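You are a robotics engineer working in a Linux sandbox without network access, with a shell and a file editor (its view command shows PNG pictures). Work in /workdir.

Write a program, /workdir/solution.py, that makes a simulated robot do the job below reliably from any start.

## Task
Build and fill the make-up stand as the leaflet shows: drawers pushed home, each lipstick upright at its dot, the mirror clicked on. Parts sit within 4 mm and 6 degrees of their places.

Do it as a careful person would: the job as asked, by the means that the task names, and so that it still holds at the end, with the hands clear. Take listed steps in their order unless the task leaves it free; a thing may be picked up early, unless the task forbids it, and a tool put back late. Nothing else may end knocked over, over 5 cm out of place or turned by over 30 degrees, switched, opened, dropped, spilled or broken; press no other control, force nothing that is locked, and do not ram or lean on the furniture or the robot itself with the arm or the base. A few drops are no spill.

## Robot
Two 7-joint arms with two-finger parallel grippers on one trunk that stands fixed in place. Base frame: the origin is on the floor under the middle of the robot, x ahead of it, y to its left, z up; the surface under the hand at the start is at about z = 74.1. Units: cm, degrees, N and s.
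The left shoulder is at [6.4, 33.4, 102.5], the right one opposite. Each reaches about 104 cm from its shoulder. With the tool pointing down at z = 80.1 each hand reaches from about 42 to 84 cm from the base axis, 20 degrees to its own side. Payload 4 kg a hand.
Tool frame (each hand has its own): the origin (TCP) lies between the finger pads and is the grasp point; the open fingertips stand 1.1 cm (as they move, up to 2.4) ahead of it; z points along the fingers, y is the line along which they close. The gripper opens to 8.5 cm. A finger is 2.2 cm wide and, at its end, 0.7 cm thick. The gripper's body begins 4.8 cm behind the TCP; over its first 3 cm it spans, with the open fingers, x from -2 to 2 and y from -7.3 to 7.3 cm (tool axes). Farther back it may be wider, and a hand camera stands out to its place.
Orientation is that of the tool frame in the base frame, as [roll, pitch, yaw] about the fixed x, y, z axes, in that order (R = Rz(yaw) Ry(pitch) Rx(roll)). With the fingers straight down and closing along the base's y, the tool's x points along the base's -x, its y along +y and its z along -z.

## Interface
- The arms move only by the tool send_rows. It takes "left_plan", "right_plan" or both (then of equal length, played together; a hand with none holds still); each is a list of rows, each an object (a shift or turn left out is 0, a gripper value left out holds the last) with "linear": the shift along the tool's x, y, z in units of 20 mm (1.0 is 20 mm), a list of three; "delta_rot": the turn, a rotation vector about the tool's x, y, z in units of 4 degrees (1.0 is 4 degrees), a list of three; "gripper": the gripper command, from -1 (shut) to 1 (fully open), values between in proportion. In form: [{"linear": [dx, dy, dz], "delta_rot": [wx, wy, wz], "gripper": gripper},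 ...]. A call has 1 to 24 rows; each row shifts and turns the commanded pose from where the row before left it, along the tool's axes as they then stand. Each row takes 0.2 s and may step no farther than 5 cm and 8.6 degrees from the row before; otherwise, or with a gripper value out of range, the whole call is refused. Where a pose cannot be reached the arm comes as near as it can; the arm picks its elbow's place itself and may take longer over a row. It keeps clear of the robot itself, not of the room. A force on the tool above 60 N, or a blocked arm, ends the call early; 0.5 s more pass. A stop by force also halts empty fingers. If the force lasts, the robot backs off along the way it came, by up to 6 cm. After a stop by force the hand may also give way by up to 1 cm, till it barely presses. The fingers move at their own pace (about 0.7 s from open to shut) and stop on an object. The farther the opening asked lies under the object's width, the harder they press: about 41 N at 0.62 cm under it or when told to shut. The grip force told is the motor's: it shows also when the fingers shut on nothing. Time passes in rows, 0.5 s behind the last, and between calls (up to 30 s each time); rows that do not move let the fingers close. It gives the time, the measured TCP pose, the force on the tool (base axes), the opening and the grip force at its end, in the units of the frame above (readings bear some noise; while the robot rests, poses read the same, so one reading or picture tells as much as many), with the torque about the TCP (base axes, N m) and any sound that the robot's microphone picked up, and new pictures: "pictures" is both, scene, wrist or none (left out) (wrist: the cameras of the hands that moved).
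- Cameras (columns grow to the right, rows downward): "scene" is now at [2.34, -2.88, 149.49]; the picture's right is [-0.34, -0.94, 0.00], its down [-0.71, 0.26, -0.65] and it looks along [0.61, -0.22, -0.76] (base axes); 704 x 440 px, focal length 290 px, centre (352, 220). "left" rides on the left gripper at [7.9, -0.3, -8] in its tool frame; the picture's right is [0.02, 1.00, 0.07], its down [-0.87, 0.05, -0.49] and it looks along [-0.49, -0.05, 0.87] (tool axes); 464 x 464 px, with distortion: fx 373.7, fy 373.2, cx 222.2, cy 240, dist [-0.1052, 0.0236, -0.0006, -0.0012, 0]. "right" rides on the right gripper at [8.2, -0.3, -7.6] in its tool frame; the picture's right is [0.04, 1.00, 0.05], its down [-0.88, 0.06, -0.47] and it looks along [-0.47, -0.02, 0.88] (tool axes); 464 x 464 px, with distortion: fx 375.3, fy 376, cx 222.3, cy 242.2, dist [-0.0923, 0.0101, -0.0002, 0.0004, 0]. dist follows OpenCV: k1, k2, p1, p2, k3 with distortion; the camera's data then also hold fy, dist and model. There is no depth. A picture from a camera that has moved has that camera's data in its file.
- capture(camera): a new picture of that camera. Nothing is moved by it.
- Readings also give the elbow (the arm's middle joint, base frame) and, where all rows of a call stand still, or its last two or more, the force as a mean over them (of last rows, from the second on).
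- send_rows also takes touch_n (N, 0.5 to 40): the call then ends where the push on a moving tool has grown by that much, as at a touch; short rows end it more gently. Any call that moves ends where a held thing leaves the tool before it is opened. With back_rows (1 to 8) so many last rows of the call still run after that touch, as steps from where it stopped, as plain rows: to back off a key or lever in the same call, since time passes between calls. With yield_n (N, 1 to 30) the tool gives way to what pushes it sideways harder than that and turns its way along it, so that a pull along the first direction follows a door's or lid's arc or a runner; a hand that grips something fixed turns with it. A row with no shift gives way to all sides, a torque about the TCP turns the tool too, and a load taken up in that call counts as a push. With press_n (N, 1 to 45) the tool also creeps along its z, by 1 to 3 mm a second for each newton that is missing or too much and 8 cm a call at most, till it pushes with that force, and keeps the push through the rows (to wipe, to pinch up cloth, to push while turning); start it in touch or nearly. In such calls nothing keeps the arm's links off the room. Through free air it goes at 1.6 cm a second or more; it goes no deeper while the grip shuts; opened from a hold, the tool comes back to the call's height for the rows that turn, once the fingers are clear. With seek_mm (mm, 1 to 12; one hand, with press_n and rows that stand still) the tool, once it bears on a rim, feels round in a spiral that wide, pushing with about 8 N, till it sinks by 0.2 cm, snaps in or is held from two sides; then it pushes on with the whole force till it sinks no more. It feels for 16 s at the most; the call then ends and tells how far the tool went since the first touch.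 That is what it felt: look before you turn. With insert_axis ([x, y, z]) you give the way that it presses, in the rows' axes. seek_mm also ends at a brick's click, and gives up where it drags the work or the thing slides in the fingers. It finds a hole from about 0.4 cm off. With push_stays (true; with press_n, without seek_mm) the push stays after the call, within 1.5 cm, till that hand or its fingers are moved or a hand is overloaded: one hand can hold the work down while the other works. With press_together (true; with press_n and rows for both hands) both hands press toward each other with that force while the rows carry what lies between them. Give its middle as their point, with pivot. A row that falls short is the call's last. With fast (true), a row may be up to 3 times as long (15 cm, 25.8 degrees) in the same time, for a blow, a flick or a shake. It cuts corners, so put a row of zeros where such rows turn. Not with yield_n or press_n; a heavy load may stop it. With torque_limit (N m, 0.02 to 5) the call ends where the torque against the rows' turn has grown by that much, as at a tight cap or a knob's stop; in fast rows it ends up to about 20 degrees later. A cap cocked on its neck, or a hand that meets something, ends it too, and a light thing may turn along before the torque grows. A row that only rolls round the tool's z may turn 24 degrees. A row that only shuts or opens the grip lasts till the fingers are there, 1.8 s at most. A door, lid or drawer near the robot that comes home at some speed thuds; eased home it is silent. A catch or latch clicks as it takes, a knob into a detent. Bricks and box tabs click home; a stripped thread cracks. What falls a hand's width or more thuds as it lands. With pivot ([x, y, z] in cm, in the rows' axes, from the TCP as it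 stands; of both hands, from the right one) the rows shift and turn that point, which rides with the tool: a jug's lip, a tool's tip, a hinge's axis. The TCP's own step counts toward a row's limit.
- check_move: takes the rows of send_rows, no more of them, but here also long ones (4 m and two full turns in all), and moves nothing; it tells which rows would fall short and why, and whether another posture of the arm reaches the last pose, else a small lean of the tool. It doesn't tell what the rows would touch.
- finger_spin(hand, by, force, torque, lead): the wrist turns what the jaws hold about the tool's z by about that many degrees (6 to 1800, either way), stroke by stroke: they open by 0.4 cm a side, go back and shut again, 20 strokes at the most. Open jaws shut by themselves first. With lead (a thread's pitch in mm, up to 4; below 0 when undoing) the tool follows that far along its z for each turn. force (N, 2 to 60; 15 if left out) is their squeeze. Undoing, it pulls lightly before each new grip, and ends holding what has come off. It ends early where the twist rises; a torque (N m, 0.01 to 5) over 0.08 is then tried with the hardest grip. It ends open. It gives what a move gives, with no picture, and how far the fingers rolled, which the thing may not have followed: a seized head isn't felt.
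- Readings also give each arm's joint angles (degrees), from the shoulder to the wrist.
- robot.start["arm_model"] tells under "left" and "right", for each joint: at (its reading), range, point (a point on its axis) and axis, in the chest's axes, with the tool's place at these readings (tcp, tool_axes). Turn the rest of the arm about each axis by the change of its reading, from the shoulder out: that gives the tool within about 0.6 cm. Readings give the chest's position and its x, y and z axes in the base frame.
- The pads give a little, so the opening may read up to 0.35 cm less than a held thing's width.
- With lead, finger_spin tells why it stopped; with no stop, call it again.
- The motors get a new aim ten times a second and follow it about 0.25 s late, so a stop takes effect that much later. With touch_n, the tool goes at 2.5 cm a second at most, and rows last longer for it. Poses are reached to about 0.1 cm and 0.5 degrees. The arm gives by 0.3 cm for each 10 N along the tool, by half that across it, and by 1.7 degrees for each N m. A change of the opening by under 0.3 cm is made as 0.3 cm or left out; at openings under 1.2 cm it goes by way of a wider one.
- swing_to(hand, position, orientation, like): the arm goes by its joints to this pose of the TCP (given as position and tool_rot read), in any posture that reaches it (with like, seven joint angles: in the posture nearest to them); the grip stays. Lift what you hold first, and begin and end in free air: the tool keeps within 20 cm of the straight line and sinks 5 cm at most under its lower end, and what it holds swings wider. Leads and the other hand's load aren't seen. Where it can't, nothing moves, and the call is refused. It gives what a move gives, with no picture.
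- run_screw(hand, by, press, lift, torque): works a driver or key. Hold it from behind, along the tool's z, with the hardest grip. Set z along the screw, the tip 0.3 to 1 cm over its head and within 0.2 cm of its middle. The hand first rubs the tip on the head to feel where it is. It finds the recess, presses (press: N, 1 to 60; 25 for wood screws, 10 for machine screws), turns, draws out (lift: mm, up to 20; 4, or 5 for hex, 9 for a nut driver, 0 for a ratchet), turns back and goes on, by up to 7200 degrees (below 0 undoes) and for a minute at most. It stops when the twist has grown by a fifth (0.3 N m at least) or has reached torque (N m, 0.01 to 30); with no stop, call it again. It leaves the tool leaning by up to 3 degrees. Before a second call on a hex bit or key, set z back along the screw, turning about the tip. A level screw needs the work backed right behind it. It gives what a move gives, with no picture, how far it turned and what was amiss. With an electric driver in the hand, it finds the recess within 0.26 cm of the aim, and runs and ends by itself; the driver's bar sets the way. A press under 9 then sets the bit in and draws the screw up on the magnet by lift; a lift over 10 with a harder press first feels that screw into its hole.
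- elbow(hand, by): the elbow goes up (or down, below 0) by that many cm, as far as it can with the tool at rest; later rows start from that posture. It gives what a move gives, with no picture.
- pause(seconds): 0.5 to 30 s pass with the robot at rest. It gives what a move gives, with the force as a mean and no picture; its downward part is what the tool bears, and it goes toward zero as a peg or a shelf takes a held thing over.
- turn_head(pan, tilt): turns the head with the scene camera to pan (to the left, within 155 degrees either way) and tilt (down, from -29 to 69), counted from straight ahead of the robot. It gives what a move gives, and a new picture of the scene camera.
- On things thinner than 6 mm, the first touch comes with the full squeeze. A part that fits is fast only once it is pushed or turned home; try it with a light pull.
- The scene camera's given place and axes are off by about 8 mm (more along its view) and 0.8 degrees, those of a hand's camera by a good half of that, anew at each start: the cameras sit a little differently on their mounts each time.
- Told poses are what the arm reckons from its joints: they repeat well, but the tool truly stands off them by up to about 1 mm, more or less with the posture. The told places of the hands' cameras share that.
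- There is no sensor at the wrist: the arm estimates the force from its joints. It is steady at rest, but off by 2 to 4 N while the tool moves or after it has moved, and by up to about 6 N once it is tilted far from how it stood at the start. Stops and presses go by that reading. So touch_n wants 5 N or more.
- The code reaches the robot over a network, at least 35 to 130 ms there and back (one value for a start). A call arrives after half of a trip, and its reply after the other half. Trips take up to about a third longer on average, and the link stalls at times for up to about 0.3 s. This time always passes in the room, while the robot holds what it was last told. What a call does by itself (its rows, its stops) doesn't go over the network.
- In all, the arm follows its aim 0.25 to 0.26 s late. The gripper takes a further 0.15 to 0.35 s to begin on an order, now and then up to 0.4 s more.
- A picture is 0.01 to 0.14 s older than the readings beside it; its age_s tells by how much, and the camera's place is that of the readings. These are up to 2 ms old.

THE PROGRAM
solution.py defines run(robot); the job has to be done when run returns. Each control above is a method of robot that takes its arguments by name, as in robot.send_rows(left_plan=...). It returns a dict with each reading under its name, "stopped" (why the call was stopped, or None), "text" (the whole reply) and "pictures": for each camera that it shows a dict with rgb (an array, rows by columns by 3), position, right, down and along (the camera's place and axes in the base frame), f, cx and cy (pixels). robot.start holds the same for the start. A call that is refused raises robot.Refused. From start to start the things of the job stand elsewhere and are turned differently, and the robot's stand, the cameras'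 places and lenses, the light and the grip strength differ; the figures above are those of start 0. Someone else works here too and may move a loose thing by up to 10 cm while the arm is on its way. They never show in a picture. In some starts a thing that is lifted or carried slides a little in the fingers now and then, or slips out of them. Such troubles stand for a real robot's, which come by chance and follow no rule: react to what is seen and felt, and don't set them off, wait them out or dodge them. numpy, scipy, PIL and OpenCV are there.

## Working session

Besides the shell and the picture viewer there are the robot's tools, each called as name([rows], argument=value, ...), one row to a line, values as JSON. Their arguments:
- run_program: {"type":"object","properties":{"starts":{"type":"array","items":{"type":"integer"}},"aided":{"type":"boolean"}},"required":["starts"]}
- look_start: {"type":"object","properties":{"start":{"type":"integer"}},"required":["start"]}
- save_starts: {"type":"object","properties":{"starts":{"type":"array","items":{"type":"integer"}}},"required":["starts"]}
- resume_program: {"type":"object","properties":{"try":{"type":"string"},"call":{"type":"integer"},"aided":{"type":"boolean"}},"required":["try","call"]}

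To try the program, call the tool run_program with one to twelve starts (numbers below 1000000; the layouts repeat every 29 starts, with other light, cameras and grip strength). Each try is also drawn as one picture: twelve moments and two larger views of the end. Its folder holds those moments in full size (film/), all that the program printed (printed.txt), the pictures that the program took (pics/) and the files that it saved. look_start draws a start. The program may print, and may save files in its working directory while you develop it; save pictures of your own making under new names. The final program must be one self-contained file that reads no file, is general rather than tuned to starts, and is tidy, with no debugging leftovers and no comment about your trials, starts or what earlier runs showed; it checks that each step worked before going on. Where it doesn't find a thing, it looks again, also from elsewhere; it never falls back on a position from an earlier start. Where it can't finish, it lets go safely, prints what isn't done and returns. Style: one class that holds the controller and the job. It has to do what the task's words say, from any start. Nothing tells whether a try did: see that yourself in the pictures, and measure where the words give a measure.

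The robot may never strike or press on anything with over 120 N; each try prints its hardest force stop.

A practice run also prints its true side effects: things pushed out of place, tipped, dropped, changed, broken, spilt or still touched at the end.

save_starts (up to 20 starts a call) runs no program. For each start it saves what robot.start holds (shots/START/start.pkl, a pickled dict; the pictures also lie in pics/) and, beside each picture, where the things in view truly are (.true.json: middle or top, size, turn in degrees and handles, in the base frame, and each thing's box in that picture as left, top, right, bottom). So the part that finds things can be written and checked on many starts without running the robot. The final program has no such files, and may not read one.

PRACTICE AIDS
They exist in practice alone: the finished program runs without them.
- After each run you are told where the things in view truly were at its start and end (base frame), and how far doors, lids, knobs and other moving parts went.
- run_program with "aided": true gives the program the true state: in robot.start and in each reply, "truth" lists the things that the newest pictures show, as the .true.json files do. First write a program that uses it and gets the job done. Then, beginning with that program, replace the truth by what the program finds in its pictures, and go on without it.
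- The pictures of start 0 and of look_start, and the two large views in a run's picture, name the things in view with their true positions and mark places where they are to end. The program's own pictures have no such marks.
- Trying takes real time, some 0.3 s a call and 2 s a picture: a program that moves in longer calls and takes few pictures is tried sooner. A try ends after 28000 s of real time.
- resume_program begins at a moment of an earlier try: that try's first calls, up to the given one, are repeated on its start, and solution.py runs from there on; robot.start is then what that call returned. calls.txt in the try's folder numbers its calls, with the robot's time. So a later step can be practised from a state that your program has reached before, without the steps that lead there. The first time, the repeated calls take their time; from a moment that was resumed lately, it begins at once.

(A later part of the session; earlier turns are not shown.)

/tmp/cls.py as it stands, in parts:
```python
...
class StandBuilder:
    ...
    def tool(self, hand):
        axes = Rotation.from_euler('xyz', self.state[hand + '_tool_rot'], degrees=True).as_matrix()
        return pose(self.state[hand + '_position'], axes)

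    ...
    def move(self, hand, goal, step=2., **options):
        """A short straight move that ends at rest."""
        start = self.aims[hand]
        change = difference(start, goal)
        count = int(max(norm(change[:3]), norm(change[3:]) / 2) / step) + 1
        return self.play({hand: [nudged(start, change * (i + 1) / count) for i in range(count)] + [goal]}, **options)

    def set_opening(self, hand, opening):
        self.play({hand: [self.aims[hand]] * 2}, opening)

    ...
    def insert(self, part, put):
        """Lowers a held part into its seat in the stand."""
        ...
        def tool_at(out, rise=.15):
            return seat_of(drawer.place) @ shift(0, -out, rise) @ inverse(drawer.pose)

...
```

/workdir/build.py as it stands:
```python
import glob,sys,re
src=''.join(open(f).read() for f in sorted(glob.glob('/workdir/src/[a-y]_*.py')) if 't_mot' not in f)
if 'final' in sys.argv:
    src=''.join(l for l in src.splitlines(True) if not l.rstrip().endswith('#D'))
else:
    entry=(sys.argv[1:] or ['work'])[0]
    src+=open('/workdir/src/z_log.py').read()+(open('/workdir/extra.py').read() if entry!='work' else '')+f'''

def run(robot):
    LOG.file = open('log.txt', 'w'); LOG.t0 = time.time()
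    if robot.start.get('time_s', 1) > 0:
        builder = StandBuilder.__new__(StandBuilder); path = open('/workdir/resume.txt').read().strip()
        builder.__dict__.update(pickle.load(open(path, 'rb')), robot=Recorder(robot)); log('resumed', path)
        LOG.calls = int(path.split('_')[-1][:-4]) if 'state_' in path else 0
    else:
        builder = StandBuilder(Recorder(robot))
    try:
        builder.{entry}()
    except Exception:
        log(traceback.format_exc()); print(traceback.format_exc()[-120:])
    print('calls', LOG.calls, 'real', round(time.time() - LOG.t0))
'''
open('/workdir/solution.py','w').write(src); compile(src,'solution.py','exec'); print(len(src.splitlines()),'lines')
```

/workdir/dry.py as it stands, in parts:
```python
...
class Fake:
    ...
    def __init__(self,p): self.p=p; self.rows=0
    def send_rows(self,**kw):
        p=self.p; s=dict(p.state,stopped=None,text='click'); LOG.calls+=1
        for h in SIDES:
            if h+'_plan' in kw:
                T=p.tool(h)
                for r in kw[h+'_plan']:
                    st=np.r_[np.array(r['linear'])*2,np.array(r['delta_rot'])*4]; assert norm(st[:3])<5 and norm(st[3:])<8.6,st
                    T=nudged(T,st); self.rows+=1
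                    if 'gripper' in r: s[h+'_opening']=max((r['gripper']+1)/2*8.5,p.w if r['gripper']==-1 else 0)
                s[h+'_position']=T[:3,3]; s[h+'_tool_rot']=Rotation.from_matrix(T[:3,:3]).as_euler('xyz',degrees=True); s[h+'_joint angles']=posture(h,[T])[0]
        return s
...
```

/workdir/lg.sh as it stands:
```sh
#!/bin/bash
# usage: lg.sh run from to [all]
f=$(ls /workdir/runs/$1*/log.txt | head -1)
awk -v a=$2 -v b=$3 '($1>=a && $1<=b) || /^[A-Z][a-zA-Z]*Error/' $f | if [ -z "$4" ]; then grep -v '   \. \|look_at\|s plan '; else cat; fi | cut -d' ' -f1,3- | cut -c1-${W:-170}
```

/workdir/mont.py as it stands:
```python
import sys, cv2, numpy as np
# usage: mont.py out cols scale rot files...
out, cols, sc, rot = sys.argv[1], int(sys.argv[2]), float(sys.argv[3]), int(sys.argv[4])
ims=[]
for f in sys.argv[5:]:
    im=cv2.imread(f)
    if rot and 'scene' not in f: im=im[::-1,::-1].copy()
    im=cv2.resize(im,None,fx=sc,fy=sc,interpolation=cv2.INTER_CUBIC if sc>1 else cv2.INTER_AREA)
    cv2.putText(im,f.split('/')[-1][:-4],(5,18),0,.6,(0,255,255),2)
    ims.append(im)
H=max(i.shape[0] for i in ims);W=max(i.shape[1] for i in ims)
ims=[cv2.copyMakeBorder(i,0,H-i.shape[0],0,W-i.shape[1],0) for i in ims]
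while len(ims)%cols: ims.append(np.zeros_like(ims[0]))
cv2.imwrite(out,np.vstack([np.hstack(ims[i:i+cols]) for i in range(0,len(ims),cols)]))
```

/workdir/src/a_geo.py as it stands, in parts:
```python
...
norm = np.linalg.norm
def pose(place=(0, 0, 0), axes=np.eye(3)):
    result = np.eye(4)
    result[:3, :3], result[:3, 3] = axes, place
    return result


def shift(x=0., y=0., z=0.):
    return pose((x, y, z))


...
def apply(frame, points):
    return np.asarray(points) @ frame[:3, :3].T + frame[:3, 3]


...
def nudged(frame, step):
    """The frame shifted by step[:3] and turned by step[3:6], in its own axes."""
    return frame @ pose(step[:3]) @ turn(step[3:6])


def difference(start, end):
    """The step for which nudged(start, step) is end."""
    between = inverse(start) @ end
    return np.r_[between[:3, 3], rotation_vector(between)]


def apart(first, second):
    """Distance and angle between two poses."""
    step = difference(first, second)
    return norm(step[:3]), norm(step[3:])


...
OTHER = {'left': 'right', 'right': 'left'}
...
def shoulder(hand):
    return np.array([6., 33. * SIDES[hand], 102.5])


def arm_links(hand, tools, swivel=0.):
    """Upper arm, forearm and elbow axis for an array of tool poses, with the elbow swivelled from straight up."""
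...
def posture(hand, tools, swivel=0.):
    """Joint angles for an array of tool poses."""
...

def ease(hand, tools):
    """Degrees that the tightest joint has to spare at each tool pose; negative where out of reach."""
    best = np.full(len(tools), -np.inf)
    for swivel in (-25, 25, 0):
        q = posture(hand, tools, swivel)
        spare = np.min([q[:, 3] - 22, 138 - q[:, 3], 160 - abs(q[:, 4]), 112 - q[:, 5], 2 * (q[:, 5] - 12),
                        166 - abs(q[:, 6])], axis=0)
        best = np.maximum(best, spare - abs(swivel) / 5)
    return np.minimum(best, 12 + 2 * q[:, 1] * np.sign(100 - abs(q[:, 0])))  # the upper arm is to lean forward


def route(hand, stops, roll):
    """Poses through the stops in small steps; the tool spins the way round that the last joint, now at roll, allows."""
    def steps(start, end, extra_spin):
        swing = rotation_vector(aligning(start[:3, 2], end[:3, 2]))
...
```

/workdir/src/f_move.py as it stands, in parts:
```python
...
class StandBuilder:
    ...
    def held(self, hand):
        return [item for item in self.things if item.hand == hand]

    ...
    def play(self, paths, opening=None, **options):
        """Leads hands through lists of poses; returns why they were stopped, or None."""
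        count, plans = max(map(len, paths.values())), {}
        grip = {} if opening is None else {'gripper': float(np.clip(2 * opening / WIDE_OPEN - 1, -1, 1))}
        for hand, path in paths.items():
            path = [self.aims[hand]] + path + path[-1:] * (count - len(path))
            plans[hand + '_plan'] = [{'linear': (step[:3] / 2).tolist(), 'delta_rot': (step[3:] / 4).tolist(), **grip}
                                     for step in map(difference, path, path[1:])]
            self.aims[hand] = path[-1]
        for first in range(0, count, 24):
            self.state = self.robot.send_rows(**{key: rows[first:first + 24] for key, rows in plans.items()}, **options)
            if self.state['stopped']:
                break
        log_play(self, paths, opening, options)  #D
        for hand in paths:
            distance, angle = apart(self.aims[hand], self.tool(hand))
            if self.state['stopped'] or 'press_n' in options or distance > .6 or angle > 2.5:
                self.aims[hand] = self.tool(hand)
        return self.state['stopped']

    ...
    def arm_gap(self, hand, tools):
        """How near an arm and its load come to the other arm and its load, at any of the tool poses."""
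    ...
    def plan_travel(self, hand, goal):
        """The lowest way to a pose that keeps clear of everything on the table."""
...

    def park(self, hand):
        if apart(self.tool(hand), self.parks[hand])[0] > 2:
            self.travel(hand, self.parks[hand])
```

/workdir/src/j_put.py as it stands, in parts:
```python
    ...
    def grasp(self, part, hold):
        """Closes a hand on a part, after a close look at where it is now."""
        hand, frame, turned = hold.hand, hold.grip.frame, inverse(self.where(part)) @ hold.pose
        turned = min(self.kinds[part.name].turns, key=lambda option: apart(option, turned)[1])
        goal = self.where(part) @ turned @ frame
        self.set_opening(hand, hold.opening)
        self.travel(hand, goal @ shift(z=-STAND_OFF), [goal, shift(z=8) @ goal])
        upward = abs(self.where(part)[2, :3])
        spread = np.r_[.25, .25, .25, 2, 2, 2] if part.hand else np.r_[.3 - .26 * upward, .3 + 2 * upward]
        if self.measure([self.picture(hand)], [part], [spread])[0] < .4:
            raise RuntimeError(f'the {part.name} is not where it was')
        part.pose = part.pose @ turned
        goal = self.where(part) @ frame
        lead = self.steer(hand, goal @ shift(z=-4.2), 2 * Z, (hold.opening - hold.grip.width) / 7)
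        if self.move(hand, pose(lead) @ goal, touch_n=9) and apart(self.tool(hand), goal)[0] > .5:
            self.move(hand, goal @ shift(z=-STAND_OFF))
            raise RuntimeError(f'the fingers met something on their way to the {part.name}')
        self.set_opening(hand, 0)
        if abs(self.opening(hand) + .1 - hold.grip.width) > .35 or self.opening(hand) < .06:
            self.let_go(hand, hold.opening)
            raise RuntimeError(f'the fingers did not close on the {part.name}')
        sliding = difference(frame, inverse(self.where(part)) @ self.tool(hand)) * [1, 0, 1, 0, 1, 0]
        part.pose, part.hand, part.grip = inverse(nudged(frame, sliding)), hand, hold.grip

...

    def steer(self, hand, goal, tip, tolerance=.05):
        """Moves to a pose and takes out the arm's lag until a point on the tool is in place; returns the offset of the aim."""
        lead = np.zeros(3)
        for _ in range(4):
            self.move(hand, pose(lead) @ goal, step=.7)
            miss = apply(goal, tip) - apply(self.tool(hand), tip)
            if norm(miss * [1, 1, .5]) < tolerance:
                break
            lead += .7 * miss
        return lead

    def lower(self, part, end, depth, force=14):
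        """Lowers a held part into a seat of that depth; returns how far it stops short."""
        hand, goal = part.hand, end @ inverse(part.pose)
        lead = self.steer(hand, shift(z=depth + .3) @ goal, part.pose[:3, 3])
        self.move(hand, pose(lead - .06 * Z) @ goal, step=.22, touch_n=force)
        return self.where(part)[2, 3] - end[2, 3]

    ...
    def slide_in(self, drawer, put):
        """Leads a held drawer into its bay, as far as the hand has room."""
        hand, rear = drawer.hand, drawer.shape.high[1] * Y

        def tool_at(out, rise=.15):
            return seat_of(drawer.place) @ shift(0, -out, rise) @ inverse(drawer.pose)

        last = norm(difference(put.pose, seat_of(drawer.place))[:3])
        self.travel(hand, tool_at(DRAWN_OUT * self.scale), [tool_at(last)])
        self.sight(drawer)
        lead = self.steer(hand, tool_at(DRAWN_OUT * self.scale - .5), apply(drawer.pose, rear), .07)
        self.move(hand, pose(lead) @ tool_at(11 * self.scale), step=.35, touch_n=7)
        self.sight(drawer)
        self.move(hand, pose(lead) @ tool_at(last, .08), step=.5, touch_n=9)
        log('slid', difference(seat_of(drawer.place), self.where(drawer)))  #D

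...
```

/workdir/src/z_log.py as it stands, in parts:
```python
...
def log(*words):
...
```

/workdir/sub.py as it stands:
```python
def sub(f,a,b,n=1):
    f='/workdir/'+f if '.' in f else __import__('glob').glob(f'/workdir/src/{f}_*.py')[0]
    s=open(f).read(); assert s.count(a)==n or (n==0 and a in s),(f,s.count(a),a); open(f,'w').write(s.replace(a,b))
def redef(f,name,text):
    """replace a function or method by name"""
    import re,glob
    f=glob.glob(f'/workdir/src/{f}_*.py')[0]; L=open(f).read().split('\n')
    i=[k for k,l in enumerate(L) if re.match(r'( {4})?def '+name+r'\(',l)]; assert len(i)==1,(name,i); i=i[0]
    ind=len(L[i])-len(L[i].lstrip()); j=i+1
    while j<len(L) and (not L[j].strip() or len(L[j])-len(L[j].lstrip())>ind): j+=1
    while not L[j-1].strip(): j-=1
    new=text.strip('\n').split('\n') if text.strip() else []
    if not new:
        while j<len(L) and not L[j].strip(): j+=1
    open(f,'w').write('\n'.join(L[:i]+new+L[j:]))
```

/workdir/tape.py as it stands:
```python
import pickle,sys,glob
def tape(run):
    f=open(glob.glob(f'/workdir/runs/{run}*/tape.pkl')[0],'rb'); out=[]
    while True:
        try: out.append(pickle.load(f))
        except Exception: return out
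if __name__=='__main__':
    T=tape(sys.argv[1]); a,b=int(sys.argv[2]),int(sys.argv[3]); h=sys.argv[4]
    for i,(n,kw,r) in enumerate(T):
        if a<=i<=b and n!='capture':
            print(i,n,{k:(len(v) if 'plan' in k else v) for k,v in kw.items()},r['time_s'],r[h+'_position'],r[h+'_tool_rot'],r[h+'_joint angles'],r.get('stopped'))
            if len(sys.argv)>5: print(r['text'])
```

run_program(starts=[20])

```text
start 20: the program ran to its end; ended at 278 s after 133 calls; force stops 0; side effects: mu deck is still touched; picture: runs/022_start20/film.png
truly, at the start (base frame, cm): make-up stand base middle [56.9, 1.9, 75.2], turned -152.0 degrees; upright panel middle [53.9, 44.8, 78.4], turned 119.0 degrees; upright panel middle [55.8, 41.6, 78.4], turned 119.0 degrees; upright panel middle [57.6, 38.3, 78.4], turned 119.0 degrees; white back panel middle [52.1, 48.1, 78.0], turned 29.0 degrees; pink drawer middle [46.4, 18.9, 77.2], turned -123.0 degrees; pink drawer middle [63.4, 22.3, 77.2], turned 95.0 degrees; top deck middle [82.2, -13.0, 76.3], turned 17.0 degrees; ruby lipstick middle [59.8, -13.9, 78.0], turned -53.0 degrees; rose lipstick middle [58.6, -19.8, 78.0], turned -61.0 degrees; coral lipstick middle [68.4, -51.2, 78.0], turned -146.0 degrees; plum lipstick middle [56.9, -34.7, 78.0], turned -58.0 degrees; cocoa lipstick middle [56.0, -12.4, 78.0], turned 167.0 degrees; onyx lipstick middle [74.7, -31.0, 78.0], turned -76.0 degrees; black powder brush middle [46.4, -17.4, 81.2], turned 127.0 degrees; teal shadow brush middle [50.8, -35.6, 80.5], turned -90.0 degrees
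truly, at the end (base frame, cm): make-up stand base middle [56.9, 1.9, 75.2], turned -152.0 degrees; upright panel middle [66.7, 7.1, 78.6], turned 28.0 degrees; upright panel middle [47.2, -3.4, 78.6], turned 28.0 degrees; upright panel middle [57.0, 1.9, 78.6], turned 28.0 degrees; white back panel middle [59.8, -3.5, 78.2], turned 28.0 degrees; pink drawer middle [46.4, 18.9, 77.2], turned -123.0 degrees; pink drawer middle [63.4, 22.3, 77.2], turned 95.0 degrees; top deck middle [55.1, -2.6, 93.2], turned 74.0 degrees; ruby lipstick middle [59.8, -13.9, 78.0], turned -53.0 degrees; rose lipstick middle [58.6, -19.8, 78.0], turned -61.0 degrees; coral lipstick middle [68.4, -51.2, 78.0], turned -146.0 degrees; plum lipstick middle [56.9, -34.7, 78.0], turned -58.0 degrees; cocoa lipstick middle [56.0, -12.4, 78.0], turned 167.0 degrees; onyx lipstick middle [74.7, -31.0, 78.0], turned -76.0 degrees; black powder brush middle [46.4, -17.4, 81.2], turned 127.0 degrees; teal shadow brush middle [50.8, -35.6, 80.5], turned -90.0 degrees
f'the {hand} arm did not arrive: {stopped or "out of reach"}')
RuntimeError: the right arm did not arrive: out of reach

calls 133 real 246
```

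```bash
cd /workdir && W=200 ./lg.sh 022 40 200 | grep -a "PLACED\|CHOSEN\|stand\|fault\|short"; W=200 ./lg.sh 022 122 200 all | tail -14; python tape.py 022 133 133 right x | grep -a "joint\|reach\|position\|elbow\|clear" | cut -c1-400
```

```text
43 CHOSEN upright left [0 0 5.2] 0 1.28 2.10 left [0 0 5.2] 0 0.91 3.10 meet None cost 2.19
61 short upright 0.01
65 PLACED upright [0.03 -0.02 -0.04 -0.27 0.01 0.28]
65 stand 754 stay 48.09 best 72.09 48.09 [56.91 2 74.57 0 0 -152] [56.91 2 74.57 0 0 -152]
65 CHOSEN upright left [0 0 5.2] 0 0.34 3.10 left [0 0 5.2] 0 0.88 3.10 meet None cost 1.22
72 travel fault left 0.71 ease 43.83 [31 47 0 66 0 68 31] 12 16 [57.51 38.46 85.4 -179.8 -0.1 29.5] [56.9 2.02 83.99 180 0.1 -62]
78 short upright 0.05
82 PLACED upright [0.14 0.07 0.06 0.58 -1.04 0.02]
82 CHOSEN upright left [0 0 5.2] 0 1.66 2.10 left [0 0 5.2] 0 0.75 3.10 meet None cost 2.41
89 travel fault left 1.06 ease 22.73 [23 57 0 45 0 79 39] 12 16 [53.75 45.1 85.38 -179.8 0 29.9] [66.69 7.21 83.98 -179.9 0.2 -62]
96 short upright 0.05
100 PLACED upright [0.02 -0.05 -0.01 0.08 -0.02 0.14]
100 CHOSEN back panel left [-5 0 5.5] 0 1.59 3.00 left [-5 0 5.5] 0 2.63 3.00 meet None cost 4.22
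107 travel fault left 0.92 ease 28.65 [38 52 0 51 0 78 -66] 13 18 [47.83 46.11 84.55 -179.5 0 30] [56.07 -6.43 84.3 -179.9 0.2 28]
120 short back panel -0.00
124 PLACED back panel [-0.06 -0.12 -0.04 -1.1 0.05 -0.12]
124 CHOSEN deck right [-2.8 -0.3 2.7] -30 9.11 6.30 left [2.8 -0.3 2.7] 30 9.19 6.30 meet [47.72 0 91.8 0 0 90] cost 42.08
124 plan deck None
124 plan deck right [-2.8 -0.3 2.7] -30 9.11 6.30 left [2.8 -0.3 2.7] 30 9.19 6.30 meet [47.72 0 91.8 0 0 90] cost 42.08
124 CHOSEN deck right [-2.8 -0.3 2.7] -30 9.11 6.30 left [2.8 -0.3 2.7] 30 9.19 6.30 meet [47.72 0 91.8 0 0 90] cost 42.08
125    . r 2 [63.07 -23.44 88.76] err [0.01 0.03 -0.04] 0.11 F [1.9 -1 -4.6] open 6.33  
126    . l 18 [43.84 44.13 108.11] err [-0.16 0.13 0.11] 0.25 F [0.5 -0.3 -0.5] open 3.00  
127    . r 13 [75.9 -15.56 84.31] err [0.02 0.06 0.05] 0.14 F [0.3 0.3 1.6] open 6.33  
128 measure deck 0.88 [-0.01 0 0.05 -0.08 -0.02 0]
129    . r 5 [77.2 -15.14 81.87] err [0 0.06 -0.01] 0.10 F [0.8 0.2 1.4] open 6.33  
130    . r 4 [79.27 -14.56 78.2] err [0.06 0.02 -0.05] 0.10 F [0.6 0.9 0.3] open 6.27 {'touch_n': 9} 
131    . r 2 [79.26 -14.59 78.21] err [0.05 -0.01 -0.04] 0.12 F [-0.8 -0.3 0.3] open 3.92  
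132    . r 5 [79.27 -14.52 81.23] err [0.06 0.06 -0.02] 0.13 F [-0.2 0.8 -4.1] open 3.92  
133    . r 15 [54.87 -5.72 95.25] err [6.87 -2.51 -0.15] 16.53 F [2.1 -0.6 -3.6] open 3.92  
133 Traceback (most recent call last):
RuntimeError: right arm did not arrive: out of reach
left_position: [43.87, 44.06, 108.11]
left_joint angles: [-53.3, 17.2, -49.9, 86.0, 13.1, 82.7, 3.2]
left_elbow: [12.51, 43.1, 142.81]
right_position: [54.87, -5.72, 95.25]
right_joint angles: [165.7, -90.4, 50.8, 93.2, -90.1, -102.7, 175.1]
right_elbow: [47.0, -42.6, 102.72]
right hand out of reach, approached as far as the arm can: row 12 (row 12: joint 7 at its end (1 is at the shoulder); short by 3.7 cm and 8.0 degrees)
right joints allow a turn about the tool's z of: [350.0, 0.0]
chest position: [-0.0, 0.02, 102.48]
```

```bash
cd /workdir && ls runs/022_start20/film | head -20
```

```text
00_0s.png
01_11s.png
02_47s.png
03_61s.png
04_97s.png
05_116s.png
06_143s.png
07_163s.png
08_197s.png
09_219s.png
10_260s.png
11_278s.png
```

```bash
cd /workdir && cat > jt.py <<'E'
import sys
from dev import *
def T_(r,h): return pose(r[h+'_position'],Rotation.from_euler('xyz',r[h+'_tool_rot'],degrees=True).as_matrix())
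run,h=sys.argv[1:3]; a,b=map(int,sys.argv[3:5])
for i,(n,kw,r) in enumerate(tape(run)):
    if a<=i<=b and (i==0 or len(kw.get(h+'_plan',''))>5 or kw.get('hand')==h):
        q=np.array(r[h+'_joint angles']); t=T_(r,h); up=arm_links(h,t[None])[0][0]
        log(i,n[:5],t[:3,3].round(),q.round(),'model',posture(h,[t])[0].round(),'elb',(np.array(r[h+'_elbow'])-shoulder(h)).round(),up.round())
E
python jt.py 022 right 0 140 | cut -d' ' -f3-; python - <<'E'
import sys; sys.path.insert(0,'/workdir')
from tape import tape
print(tape('022')[0][2]['arm_model']['right']['range'])
E
```

```text
0 start [48 -26 105] [-36 35 -78 86 34 86 138] model [9 16 0 88 0 76 171] elb [19 -15 35] [11 2 40]
1 send_ [57 -30 112] [-27 11 -39 90 14 54 -8] model [5 8 0 91 3 52 1] elb [6 -4 41] [6 1 42]
5 send_ [66 -52 112] [-47 24 -38 79 11 46 13] model [-23 20 0 80 -14 47 31] elb [11 -13 39] [13 -5 40]
8 send_ [66 -34 112] [-22 18 -31 86 21 44 -14] model [1 15 0 86 4 43 -1] elb [11 -5 40] [11 0 41]
11 send_ [66 -12 112] [9 24 -27 76 36 55 -45] model [27 22 0 76 20 51 -35] elb [17 2 38] [14 7 39]
14 send_ [45 -12 112] [10 3 -32 96 22 62 -48] model [40 2 0 97 20 61 -47] elb [2 0 42] [1 1 42]
17 send_ [45 -34 112] [-6 -8 -6 107 2 54 0] model [-179 9 -180 107 4 54 -2] elb [-6 0 42] [-6 0 42]
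20 send_ [45 -52 112] [-15 -2 19 101 -14 57 41] model [145 1 -180 100 -15 57 41] elb [-1 0 42] [-1 0 42]
23 send_ [44 -44 108] [-10 11 8 88 -1 81 18] model [-16 11 0 87 0 81 16] elb [8 -2 41] [8 -2 41]
33 send_ [51 10 96] [48 48 -15 53 32 82 15] model [54 47 0 54 21 80 20] elb [21 23 28] [18 25 29]
35 send_ [61 -9 96] [1 42 -19 70 -14 64 -9] model [11 40 0 70 -28 68 0] elb [28 0 31] [27 5 32]
37 send_ [49 -5 96] [-14 37 -63 97 32 48 122] model [25 22 0 99 -18 44 165] elb [24 -7 34] [14 7 39]
42 send_ [39 26 92] [26 44 -39 103 3 -6 50] model [51 37 0 104 -111 24 149] elb [27 12 30] [16 20 33]
51 send_ [44 -44 108] [-28 12 -14 87 3 82 14] model [-16 12 0 87 0 81 17] elb [8 -5 41] [8 -2 41]
53 send_ [41 -31 99] [-31 31 5 106 -45 89 -107] model [-35 31 0 106 -44 88 -109] elb [18 -12 36] [18 -12 36]
74 send_ [52 -17 93] [-13 36 -4 104 -57 62 -91] model [-10 36 0 104 -59 63 -89] elb [24 -6 34] [24 -4 34]
91 send_ [48 4 93] [94 34 53 118 -152 -4 -76] model [57 26 0 117 87 30 51] elb [-1 24 34] [10 16 38]
108 send_ [45 -36 108] [108 -12 104 97 -169 -73 -154] model [-7 5 0 95 -3 73 38] elb [4 -8 41] [4 0 42]
109 send_ [44 -44 108] [119 -16 124 89 -167 -82 -175] model [-16 11 0 87 0 81 16] elb [7 -9 41] [8 -2 41]
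111 send_ [44 -44 108] [112 -48 72 89 -133 -104 -17] model [-16 11 0 87 0 81 -147] elb [13 -28 28] [8 -2 41]
112 send_ [54 -34 108] [124 -66 69 75 -138 -96 145] model [-20 27 0 74 -30 90 24] elb [22 -31 18] [18 -7 37]
113 send_ [63 -23 89] [131 -102 74 75 -133 -74 161] model [-18 60 0 74 -61 84 50] elb [28 -30 -8] [35 -11 21]
127 send_ [76 -16 84] [159 -74 101 81 -86 -60 134] model [13 49 0 79 -6 22 9] elb [38 -13 12] [31 7 28]
133 send_ [55 -6 95] [166 -90 51 93 -90 -103 175] model [17 29 0 92 -30 48 75] elb [41 -10 0] [20 6 37]
[[-175.0, 175.0], [-126.0, 126.0], [-175.0, 175.0], [2.0, 145.0], [-175.0, 175.0], [-117.0, 117.0], [-175.0, 175.0]]
```

```bash
cd /workdir && ls runs/022_start20/state_* && cat > extra.py <<'E'

def _t(self):
    def show(tag,h='right'):
        log(tag,self.state['time_s'],self.tool(h),np.array(self.state[h+'_joint angles']),posture(h,[self.tool(h)])[0].round(),np.array(self.state[h+'_elbow']),difference(self.aims[h],self.tool(h)),[l for l in self.state['text'].split('\n') if ':' not in l[:22] and 'allow' not in l])
    show('s'); show('s','left')
    self.state=self.robot.elbow(hand='left',by=20); show('elbow','left')
    self.set_opening('left',5); show('still','left')
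    P=self.parks['right']
    for goal in (shift(z=15)@self.aims['right'],):
        self.move('right',goal); show('up')
    try:
        self.state=self.robot.swing_to(hand='right',position=P[:3,3].tolist(),orientation=Rotation.from_matrix(P[:3,:3]).as_euler('xyz',degrees=True).tolist(),like=posture('right',[P])[0].tolist()); self.aims['right']=P; show('swing')
    except self.robot.Refused as e: log('refused',e)
    self.set_opening('right',5); show('still')
    log(self.robot.check_move(right_plan=[{'linear':[2,0,0]}]*20)['text'][:900])
StandBuilder.t=_t
E
python build.py t; echo /workdir/runs/022_start20/state_124.pkl > resume.txt
```

```text
runs/022_start20/state_100.pkl
runs/022_start20/state_124.pkl
runs/022_start20/state_43.pkl
runs/022_start20/state_65.pkl
runs/022_start20/state_82.pkl
1857 lines
```

resume_program(try="022_start20", call=124)

```text
start 20: the program ran to its end; ended at 279 s after 6 calls; force stops 0; side effects: none; picture: runs/023_start20/film.png
truly, at the start (base frame, cm): make-up stand base middle [56.9, 1.9, 75.2], turned -152.0 degrees; upright panel middle [53.9, 44.8, 78.4], turned 119.0 degrees; upright panel middle [55.8, 41.6, 78.4], turned 119.0 degrees; upright panel middle [57.6, 38.3, 78.4], turned 119.0 degrees; white back panel middle [52.1, 48.1, 78.0], turned 29.0 degrees; pink drawer middle [46.4, 18.9, 77.2], turned -123.0 degrees; pink drawer middle [63.4, 22.3, 77.2], turned 95.0 degrees; top deck middle [82.2, -13.0, 76.3], turned 17.0 degrees; ruby lipstick middle [59.8, -13.9, 78.0], turned -53.0 degrees; rose lipstick middle [58.6, -19.8, 78.0], turned -61.0 degrees; coral lipstick middle [68.4, -51.2, 78.0], turned -146.0 degrees; plum lipstick middle [56.9, -34.7, 78.0], turned -58.0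 degrees; cocoa lipstick middle [56.0, -12.4, 78.0], turned 167.0 degrees; onyx lipstick middle [74.7, -31.0, 78.0], turned -76.0 degrees; black powder brush middle [46.4, -17.4, 81.2], turned 127.0 degrees; teal shadow brush middle [50.8, -35.6, 80.5], turned -90.0 degrees
truly, at the end (base frame, cm): make-up stand base middle [56.9, 1.9, 75.2], turned -152.0 degrees; upright panel middle [66.7, 7.1, 78.6], turned 28.0 degrees; upright panel middle [47.2, -3.4, 78.6], turned 28.0 degrees; upright panel middle [57.0, 1.9, 78.6], turned 28.0 degrees; white back panel middle [59.8, -3.5, 78.2], turned 28.0 degrees; pink drawer middle [46.4, 18.9, 77.2], turned -123.0 degrees; pink drawer middle [63.4, 22.3, 77.2], turned 95.0 degrees; top deck middle [82.2, -13.0, 76.3], turned 17.0 degrees; ruby lipstick middle [59.8, -13.9, 78.0], turned -53.0 degrees; rose lipstick middle [58.6, -19.8, 78.0], turned -61.0 degrees; coral lipstick middle [68.4, -51.2, 78.0], turned -146.0 degrees; plum lipstick middle [56.9, -34.7, 78.0], turned -58.0 degrees; cocoa lipstick middle [56.0, -12.4, 78.0], turned 167.0 degrees; onyx lipstick middle [74.7, -31.0, 78.0], turned -76.0 degrees; black powder brush middle [46.4, -17.4, 81.2], turned 127.0 degrees; teal shadow brush middle [50.8, -35.6, 80.5], turned -90.0 degrees
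calls 130 real 11
```

```bash
cd /workdir && cut -c1-420 runs/023*/log.txt | grep -av '   \. '
```

```text
0 0s resumed /workdir/runs/022_start20/state_124.pkl
124 0s s 256.30 [63.07 -23.44 88.76 -115.6 -3.8 0.1] [131.4 -101.5 73.6 75.4 -132.7 -73.7 161.2] [-18 60 0 74 -61 84 50] [34.09 -63.31 94.7] [0.01 0.02 0.05 0 -0.08 -0.08] []
124 0s s 256.30 [55.54 -5.49 88.81 179.3 0.3 28] [23.7 55.1 -35.4 56 28.8 75.8 -81.2] [38 51 0 57 -1 72 -65] [37.69 19.8 126.8] [-0.12 -0.1 -0.29 -0.24 -0.11 0.14] []
125 1s elbow 258.50 [55.55 -5.48 88.74 179.3 0.4 28] [37 50.7 -1 56.8 0.2 72 -65.7] [38 51 0 57 -1 72 -65] [32.31 13.8 129.11] [-0.11 -0.1 -0.22 -0.24 -0.21 0.14] ['left hand out of reach, approached as far as the arm can: row 1']
126 2s still 259.90 [55.55 -5.48 88.75 179.3 0.4 28] [37 50.7 -1.1 56.8 0.2 72 -65.7] [38 51 0 57 -1 72 -65] [32.3 13.91 129.1] [-0.11 -0.1 -0.23 -0.24 -0.21 0.14] []
127 3s up 262.20 [63.02 -23.47 103.85 -115.6 -3.8 0.1] [133.6 -87.7 67.2 70.5 -140.6 -79 152.8] [-18 47 0 69 -60 92 35] [35.71 -62.8 104.71] [-0.03 -0.05 -0.02 0 -0.08 -0.08] []
128 10s swing 277.60 [43.98 -44 108.03 180 0.1 -0.1] [-15.5 11.6 1 87 -0.1 81.5 16.4] [-16 12 0 87 0 81 16] [13.99 -35.79 143.67] [-0.02 0 -0.03 0 -0.1 0.1] []
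129 11s still 279.20 [43.98 -43.99 108.03 180 0.1 -0.1] [-15.5 11.6 1 87 -0.1 81.5 16.4] [-16 12 0 87 0 81 16] [13.99 -35.79 143.67] [-0.02 -0.01 -0.03 0 -0.1 0.1] []
130 11s right hand would fall short: row 7, 8, 9, 10, 11, 12, 13, 14, 15, 16, 17, 18, 19, 20 (row 7: joint 4, 6 at its end (1 is at the shoulder); short by 3.1 cm and 0.0 degrees; no clear posture reaches the last pose from here)
```

```bash
cd /workdir && cat > /tmp/e.py <<'E'
import sys; sys.path.insert(0,'/workdir')
from sub import *
redef('a','ease','''
def ease(hand, tools):
    """Degrees to spare at each tool pose, to the joints' ends, a straight wrist and an upright upper arm; the elbow may stray."""
    q = np.array([posture(hand, tools, swivel) for swivel in (0, -25, 25)]).transpose(2, 0, 1)
    ends = np.minimum(112 - q[5], 166 - abs(q[6])) - [[0], [5], [5]]
    wrist = np.minimum(2 * (q[5] - 8), 170 - abs(q[4]))
    upper_arm = 12 + 2 * q[1, 0] * np.sign(100 - abs(q[0, 0]))
    return np.min([q[3, 0] - 22, 138 - q[3, 0], ends.max(0), wrist.min(0), upper_arm], axis=0)


def rows_through(poses, **more):
    return [{'linear': (step[:3] / 2).tolist(), 'delta_rot': (step[3:] / 4).tolist(), **more}
            for step in map(difference, poses, poses[1:])]
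''')
sub('f',"""            plans[hand + '_plan'] = [{'linear': (step[:3] / 2).tolist(), 'delta_rot': (step[3:] / 4).tolist(), **grip}
                                     for step in map(difference, path, path[1:])]
            self.aims[hand] = path[-1]
""","""            plans[hand + '_plan'], self.aims[hand] = rows_through(path, **grip), path[-1]
""")
redef('f','travel','''
    def can_follow(self, hand, path):
        """Whether an arm is bent the usual way and can follow a path from there."""
        joints = self.state[hand + '_joint angles']
        rows = rows_through([self.aims[hand]] + path[::-1 - len(path) // 24][::-1])
        return joints[1] > -15 and joints[5] > 0 and 'fall short' not in self.robot.check_move(**{hand + '_plan': rows})['text']

    def follow(self, hand, path):
        stopped = self.play({hand: path})
        if stopped:
            raise RuntimeError(stopped)

    def travel(self, hand, goal, later=()):
        """Moves through free air; the other arm makes way for this and for the poses that come later."""
        path = self.plan_travel(hand, goal)
        if not self.held(OTHER[hand]) and self.arm_gap(hand, path + list(later)) < 5:
            self.park(OTHER[hand])
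        if not self.can_follow(hand, path):
            log('TANGLED', hand, np.array(self.state[hand + '_joint angles']), goal)  #D
            for side in (hand,) if self.held(OTHER[hand]) else (OTHER[hand], hand):
                self.park(side)
            path = self.plan_travel(hand, goal)
        self.follow(hand, path)
        distance, angle = apart(self.tool(hand), goal)
        if distance > .8 or angle > 2.5:
            raise RuntimeError(f'the {hand} arm did not arrive')
        if distance > .25:
            self.aims[hand] = self.tool(hand)
        if norm(shoulder(hand) + arm_links(hand, goal[None])[0] - self.state[hand + '_elbow']) > 11:
            self.state = self.robot.elbow(hand=hand, by=20)

    def park(self, hand):
        """Takes an arm out of the way and into its usual posture."""
        goal = self.parks[hand]
        if apart(self.tool(hand), goal)[0] > 2:
            self.follow(hand, self.plan_travel(hand, goal))
        usual = posture(hand, [goal])[0]
        if abs(usual - self.state[hand + '_joint angles']).max() > 60:
            log('SWING', hand, np.array(self.state[hand + '_joint angles']))  #D
            self.state = self.robot.swing_to(hand=hand, position=goal[:3, 3].tolist(), orientation=[180, 0, 0], like=usual.tolist())
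            self.aims[hand] = self.tool(hand)
''')
s=open('/workdir/src/f_move.py').read(); i=s.rindex('\n    def park'); open('/workdir/src/f_move.py','w').write(s[:i])
redef('j','steer','''
    def steer(self, hand, goal, tip, tolerance=.05):
        """Moves to a pose and takes out the arm's lag until a point on the tool is in place; returns the aim's lead."""
        lead = pose()
        for _ in range(4):
            self.move(hand, goal @ lead, step=.7)
            miss = difference(self.tool(hand), goal)
            if norm((apply(goal, tip) - apply(self.tool(hand), tip)) * [1, 1, .5]) < tolerance and norm(miss[3:]) < 7 * tolerance:
                break
            lead = nudged(lead, .7 * miss)
        return lead
''')
sub('j',"self.move(hand, pose(lead) @ goal, touch_n=9)","self.move(hand, goal @ lead, touch_n=9)")
sub('j',"pose(lead - .06 * Z) @ goal","shift(z=-.06) @ goal @ lead")
sub('j',"pose(lead) @ tool_at(11 * self.scale)","tool_at(11 * self.scale) @ lead")
sub('j',"pose(lead) @ tool_at(last, .08)","tool_at(last, .08) @ lead")
sub('dry.py',"""    def send_rows(self,**kw):""","""    def check_move(self,**kw): return dict(text='')
    def elbow(self,**kw): return self.p.state
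    def send_rows(self,**kw):""")
E
python /tmp/e.py && python build.py && grep -a "CHOSEN\|stand\|DRAG\|ASIDE" w/dry9.txt | cut -c1-220
```

```text
1869 lines
0 3s CHOSEN upright left [0 4.6 6.2] -30 5.91 2.20 left [0 4.6 6.2] -30 4.44 3.20 meet None cost 10.35
12 11s stand 1107 stay 426.37 best 106.05 69.15 [84.69 -11.9 73.75 0 0 19.8] [75.69 -2.9 73.75 0 0 19.8]
12 11s DRAG left -40 8 8
23 12s CHOSEN upright left [0 0 6.2] -30 3.76 2.20 left [0 0 6.2] -30 3.08 3.20 meet None cost 6.84
35 15s CHOSEN upright left [0 1.5 7.9] -50 22.08 3.20 left [0 1.5 7.9] -50 27.16 3.20 meet None cost 49.24
47 16s CHOSEN back panel left [-5 0 5.5] -10 2.20 3.00 left [-5 0 5.5] -10 4.02 3.00 meet None cost 6.23
60 17s CHOSEN deck right [-2.8 -0.3 2.7] -30 6.26 6.50 right [-2.8 -0.3 2.7] -30 5.38 6.50 meet None cost 11.64
74 18s CHOSEN drawer right [-2.4 -5.8 4] -20 7.26 2.80 right [-2.4 -5.8 4] -20 19.89 1.10 meet None cost 27.15
```

resume_program(try="022_start20", call=124)

```text
start 20: the program ran to its end; ended at 465 s after 114 calls; force stops 0; side effects: mu drawer is still touched; picture: runs/024_start20/film.png
truly, at the start (base frame, cm): make-up stand base middle [56.9, 1.9, 75.2], turned -152.0 degrees; upright panel middle [53.9, 44.8, 78.4], turned 119.0 degrees; upright panel middle [55.8, 41.6, 78.4], turned 119.0 degrees; upright panel middle [57.6, 38.3, 78.4], turned 119.0 degrees; white back panel middle [52.1, 48.1, 78.0], turned 29.0 degrees; pink drawer middle [46.4, 18.9, 77.2], turned -123.0 degrees; pink drawer middle [63.4, 22.3, 77.2], turned 95.0 degrees; top deck middle [82.2, -13.0, 76.3], turned 17.0 degrees; ruby lipstick middle [59.8, -13.9, 78.0], turned -53.0 degrees; rose lipstick middle [58.6, -19.8, 78.0], turned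 -61.0 degrees; coral lipstick middle [68.4, -51.2, 78.0], turned -146.0 degrees; plum lipstick middle [56.9, -34.7, 78.0], turned -58.0 degrees; cocoa lipstick middle [56.0, -12.4, 78.0], turned 167.0 degrees; onyx lipstick middle [74.7, -31.0, 78.0], turned -76.0 degrees; black powder brush middle [46.4, -17.4, 81.2], turned 127.0 degrees; teal shadow brush middle [50.8, -35.6, 80.5], turned -90.0 degrees
truly, at the end (base frame, cm): make-up stand base middle [59.4, -7.8, 75.2], turned -168.0 degrees; upright panel middle [48.6, -10.2, 78.6], turned 12.0 degrees; white back panel middle [60.8, -14.0, 78.2], turned 12.0 degrees; pink drawer middle [53.7, -7.9, 78.5], turned -168.0 degrees; pink drawer middle [59.2, 6.1, 77.2], turned -168.0 degrees; top deck middle [59.4, -8.1, 83.1], turned -168.0 degrees; rose lipstick middle [58.6, -19.8, 78.0], turned -61.0 degrees; coral lipstick middle [68.4, -51.2, 78.0], turned -146.0 degrees; plum lipstick middle [56.9, -34.7, 78.0], turned -58.0 degrees; onyx lipstick middle [74.7, -31.0, 78.0], turned -76.0 degrees; black powder brush middle [46.4, -17.4, 81.2], turned 127.0 degrees; teal shadow brush middle [50.8, -35.6, 80.5], turned -90.0 degrees; teal shadow brush middle [49.4, -29.7, 80.5], turned 139.0 degrees; black powder brush middle [48.4, -25.6, 81.2], turned 70.0 degrees; gold mirror stem middle [47.4, -21.5, 78.8], turned -78.0 degrees; round mirror middle [41.3, 39.1, 79.8], turned 96.0 degrees
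in measure_at_stand
    raise RuntimeError('the stand is not where it was')
RuntimeError: the stand is not where it was

calls 238 real 184
```

```bash
cd /workdir && W=200 ./lg.sh 024 0 999 | tail -60
```

```text
0 resumed /workdir/runs/022_start20/state_124.pkl
124 POINT 5
124 CHOSEN deck right [-2.8 -0.3 2.7] -30 9.18 6.30 left [2.8 -0.3 2.7] 30 9.19 6.30 meet [47.72 0 91.8 0 0 90] cost 42.15
126 TANGLED right [131.4 -101.5 73.6 75.3 -132.7 -73.8 161.2] [75.88 -15.62 84.26 -180 -30 17.4]
127 SWING right [114.2 -51.4 69 88.6 -130.4 -107 143.4]
130 measure deck 0.88 [-0.04 0.02 -0.04 -0.01 -0.03 -0.04]
141 measure deck 0.83 [-0.03 -0.11 0.02 0.13 0.29 0.15]
156 measure deck 0.76 [0.02 0.01 -0.01 0.23 0.43 0.07] base 0.78 [-0.09 -0.08 -0.02 -0.03 -0.01 0] [-0.04 -0.04 -0.06 0.08 -0.01 -0.15]
158 short deck 0.11
162 measure deck 0.79 [-0.01 0 0.01 0.02 0.07 -0.01] deck 0.79 [-0.01 0 0.01 0.02 0.07 -0.01] [-0.04 -0.06 -0.07 0.04 -0.05 -0.18]
162 PLACED deck [0.01 0.03 0.09 0.16 0.07 -0.04]
162 POINT 6
162 CHOSEN drawer right [2.4 -5.8 4] 0 2.90 2.80 right [2.4 -5.8 4] 0 8.70 1.80 meet None cost 11.60
168 measure drawer 0.90 [0.01 -0.03 0.02 0.06 0.2 0.03]
181 measure drawer 0.81 [-0.01 -0.08 -0.06 -0.92 -0.2 -0.03] deck 0.82 [0.14 -0.15 -0.04 0.01 -0.04 0.02] [0.03 -0.03 -0.07 0.06 -0.01 0.07]
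187 measure drawer 0.84 [0.01 -0.01 -0.08 -0.22 0.03 -0.08] deck 0.81 [0.05 0.01 -0.04 -0.01 -0.03 -0.22] [0.04 -0.02 -0.05 0.08 0.02 0.11]
188 slid [-0.02 -4.97 0.08 -0.37 0.01 0.09]
191 travel fault left 0.61 ease -0.61 [-26 32 0 139 -75 48 -84] 7 20 [32.6 33.14 86.05 -108.2 -37.1 -151] [44.7 13.01 84.57 180 14.6 117.9]
202 measure drawer 0.83 [-0.02 0.07 0.13 -1.44 -0.11 -0.01] deck 0.85 [-0.1 0.11 0.02 0 -0.01 0.12] [0 -0.01 0.03 0.01 0.01 0]
202 PLACED drawer [0.09 -0.05 0.11 -1.44 -0.1 -0.12]
203 POINT 7
203 CHOSEN drawer left [0 -7.9 3.1] 0 6.54 3.80 left [0 -7.9 3.1] 0 6.16 3.80 meet None cost 12.71
207 measure drawer 0.75 [0.07 -0.03 0.03 0.36 -0.21 -0.31]
217 measure drawer 0.80 [0 -0.03 0.1 0.16 0.18 0.08] deck 0.91 [-0.05 -0.05 -0.01 0.06 -0.03 0.02] [0.03 -0.02 -0.01 0.07 0 -0.02]
225 measure drawer 0.84 [-0.01 0 -0.13 -0.92 0.29 -0.02] deck 0.88 [-0.01 0.18 0.09 -0.15 0.05 -0.06] [0.04 0.08 -0.01 -0.17 0.03 0]
226 slid [0.03 -12.71 -0.07 -0.93 -0.06 0.08]
238 measure drawer 0.32 [0.15 0.1 0.06 -1.56 1.35 1.82] deck 0.12 [-0.29 -0.17 0.03 0 -0.03 -0.37] [0.01 -0.05 0 0.04 0.01 -0.01]
238 Traceback (most recent call last):
RuntimeError: stand is not where it was
```

```bash
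cd /workdir && W=200 ./lg.sh 024 216 238 all; ls runs/024*/fit*; python mont.py v/a.jpg 1 .7 0 runs/024*/fit_0225* 2>&1 | tail -1
```

```text
217 measure drawer 0.80 [0 -0.03 0.1 0.16 0.18 0.08] deck 0.91 [-0.05 -0.05 -0.01 0.06 -0.03 0.02] [0.03 -0.02 -0.01 0.07 0 -0.02]
218    . l 2 [52.31 22.72 80.42] err [0.13 -0.01 0.1] 0.35 F [-0.7 1.1 -1.3] open 1.48  
219    . l 2 [52.29 22.65 80.39] err [0.2 -0.09 0.13] 0.29 F [-0.3 1.8 -1.4] open 1.48  
220    . l 2 [52.2 22.76 80.31] err [0.18 -0.04 0.1] 0.43 F [-0.2 1.1 -2.3] open 1.48  
221    . l 10 [52.43 22.23 80.26] err [-0.93 1.96 0.05] 0.17 F [0.6 -0.3 -0.9] open 1.48 {'touch_n': 7} stopped in row 5 (left hand): touch; the commanded pose now lies on the row's line, as far along
221 look_at right 31.16
223    . r 17 [50.15 2.41 98.53] err [0.08 0.04 0.21] 0.30 F [-0.1 0.6 -1.9] open 8.51  
225 measure drawer 0.84 [-0.01 0 -0.13 -0.92 0.29 -0.02] deck 0.88 [-0.01 0.18 0.09 -0.15 0.05 -0.06] [0.04 0.08 -0.01 -0.17 0.03 0]
226    . l 21 [52.47 22.18 80.39] err [-4.37 8.44 0.12] 0.89 F [0.1 1 -3] open 1.48 {'touch_n': 9} stopped in row 3 (left hand): touch; the commanded pose now lies on the row's line, as far along as t
226 slid [0.03 -12.71 -0.07 -0.93 -0.06 0.08]
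227    . l 2 [52.48 22.18 80.31] err [0.01 0 -0.08] 0.00 F [-0.4 0.6 -0.8] open 3.81  
228    . l 7 [52.51 22.18 87.38] err [-0.04 0.01 -0.01] 0.14 F [-1 0.4 -0.2] open 3.81  
229    . l 2 [52.51 22.18 87.36] err [-0.04 0.01 -0.03] 0.10 F [-1 0.4 -0.2] open 0.00  
231    . l 5 [51.04 24.8 84.53] err [-0.05 0.04 -0.07] 0.16 F [0.5 1.5 0.4] open 0.00  
232    . l 4 [51.05 24.82 80.5] err [0 0 -0.1] 0.30 F [1.5 1.3 0.4] open 0.00  
233    . l 42 [51.78 23.44 80.53] err [-5.9 11.09 -0.01] 0.85 F [0.1 1.4 0.2] open 0.00 {'touch_n': 7} stopped in row 7 (left hand): touch; the commanded pose now lies on the row's line, as far along 
234    . l 7 [56.94 14.06 80.52] err [-0.04 0.38 -0.02] 0.40 F [-0.7 7.2 0.7] open 0.00  
234 look_at right 36.60
236    . r 17 [46.54 -1.98 97.48] err [0.09 0.03 0.23] 0.25 F [-0.3 1.5 -0.6] open 8.51  
238 measure drawer 0.32 [0.15 0.1 0.06 -1.56 1.35 1.82] deck 0.12 [-0.29 -0.17 0.03 0 -0.03 -0.37] [0.01 -0.05 0 0.04 0.01 -0.01]
238 Traceback (most recent call last):
RuntimeError: stand is not where it was
runs/024_start20/fit_0130_deck.jpg
runs/024_start20/fit_0141_deck.jpg
runs/024_start20/fit_0156_deck.jpg
runs/024_start20/fit_0162_deck.jpg
runs/024_start20/fit_0168_drawer.jpg
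runs/024_start20/fit_0181_drawer.jpg
runs/024_start20/fit_0187_drawer.jpg
runs/024_start20/fit_0202_drawer.jpg
runs/024_start20/fit_0207_drawer.jpg
runs/024_start20/fit_0217_drawer.jpg
runs/024_start20/fit_0225_drawer.jpg
runs/024_start20/fit_0238_drawer.jpg
runs/024_start20/fits.pkl

runs/024_start20/fits:
```

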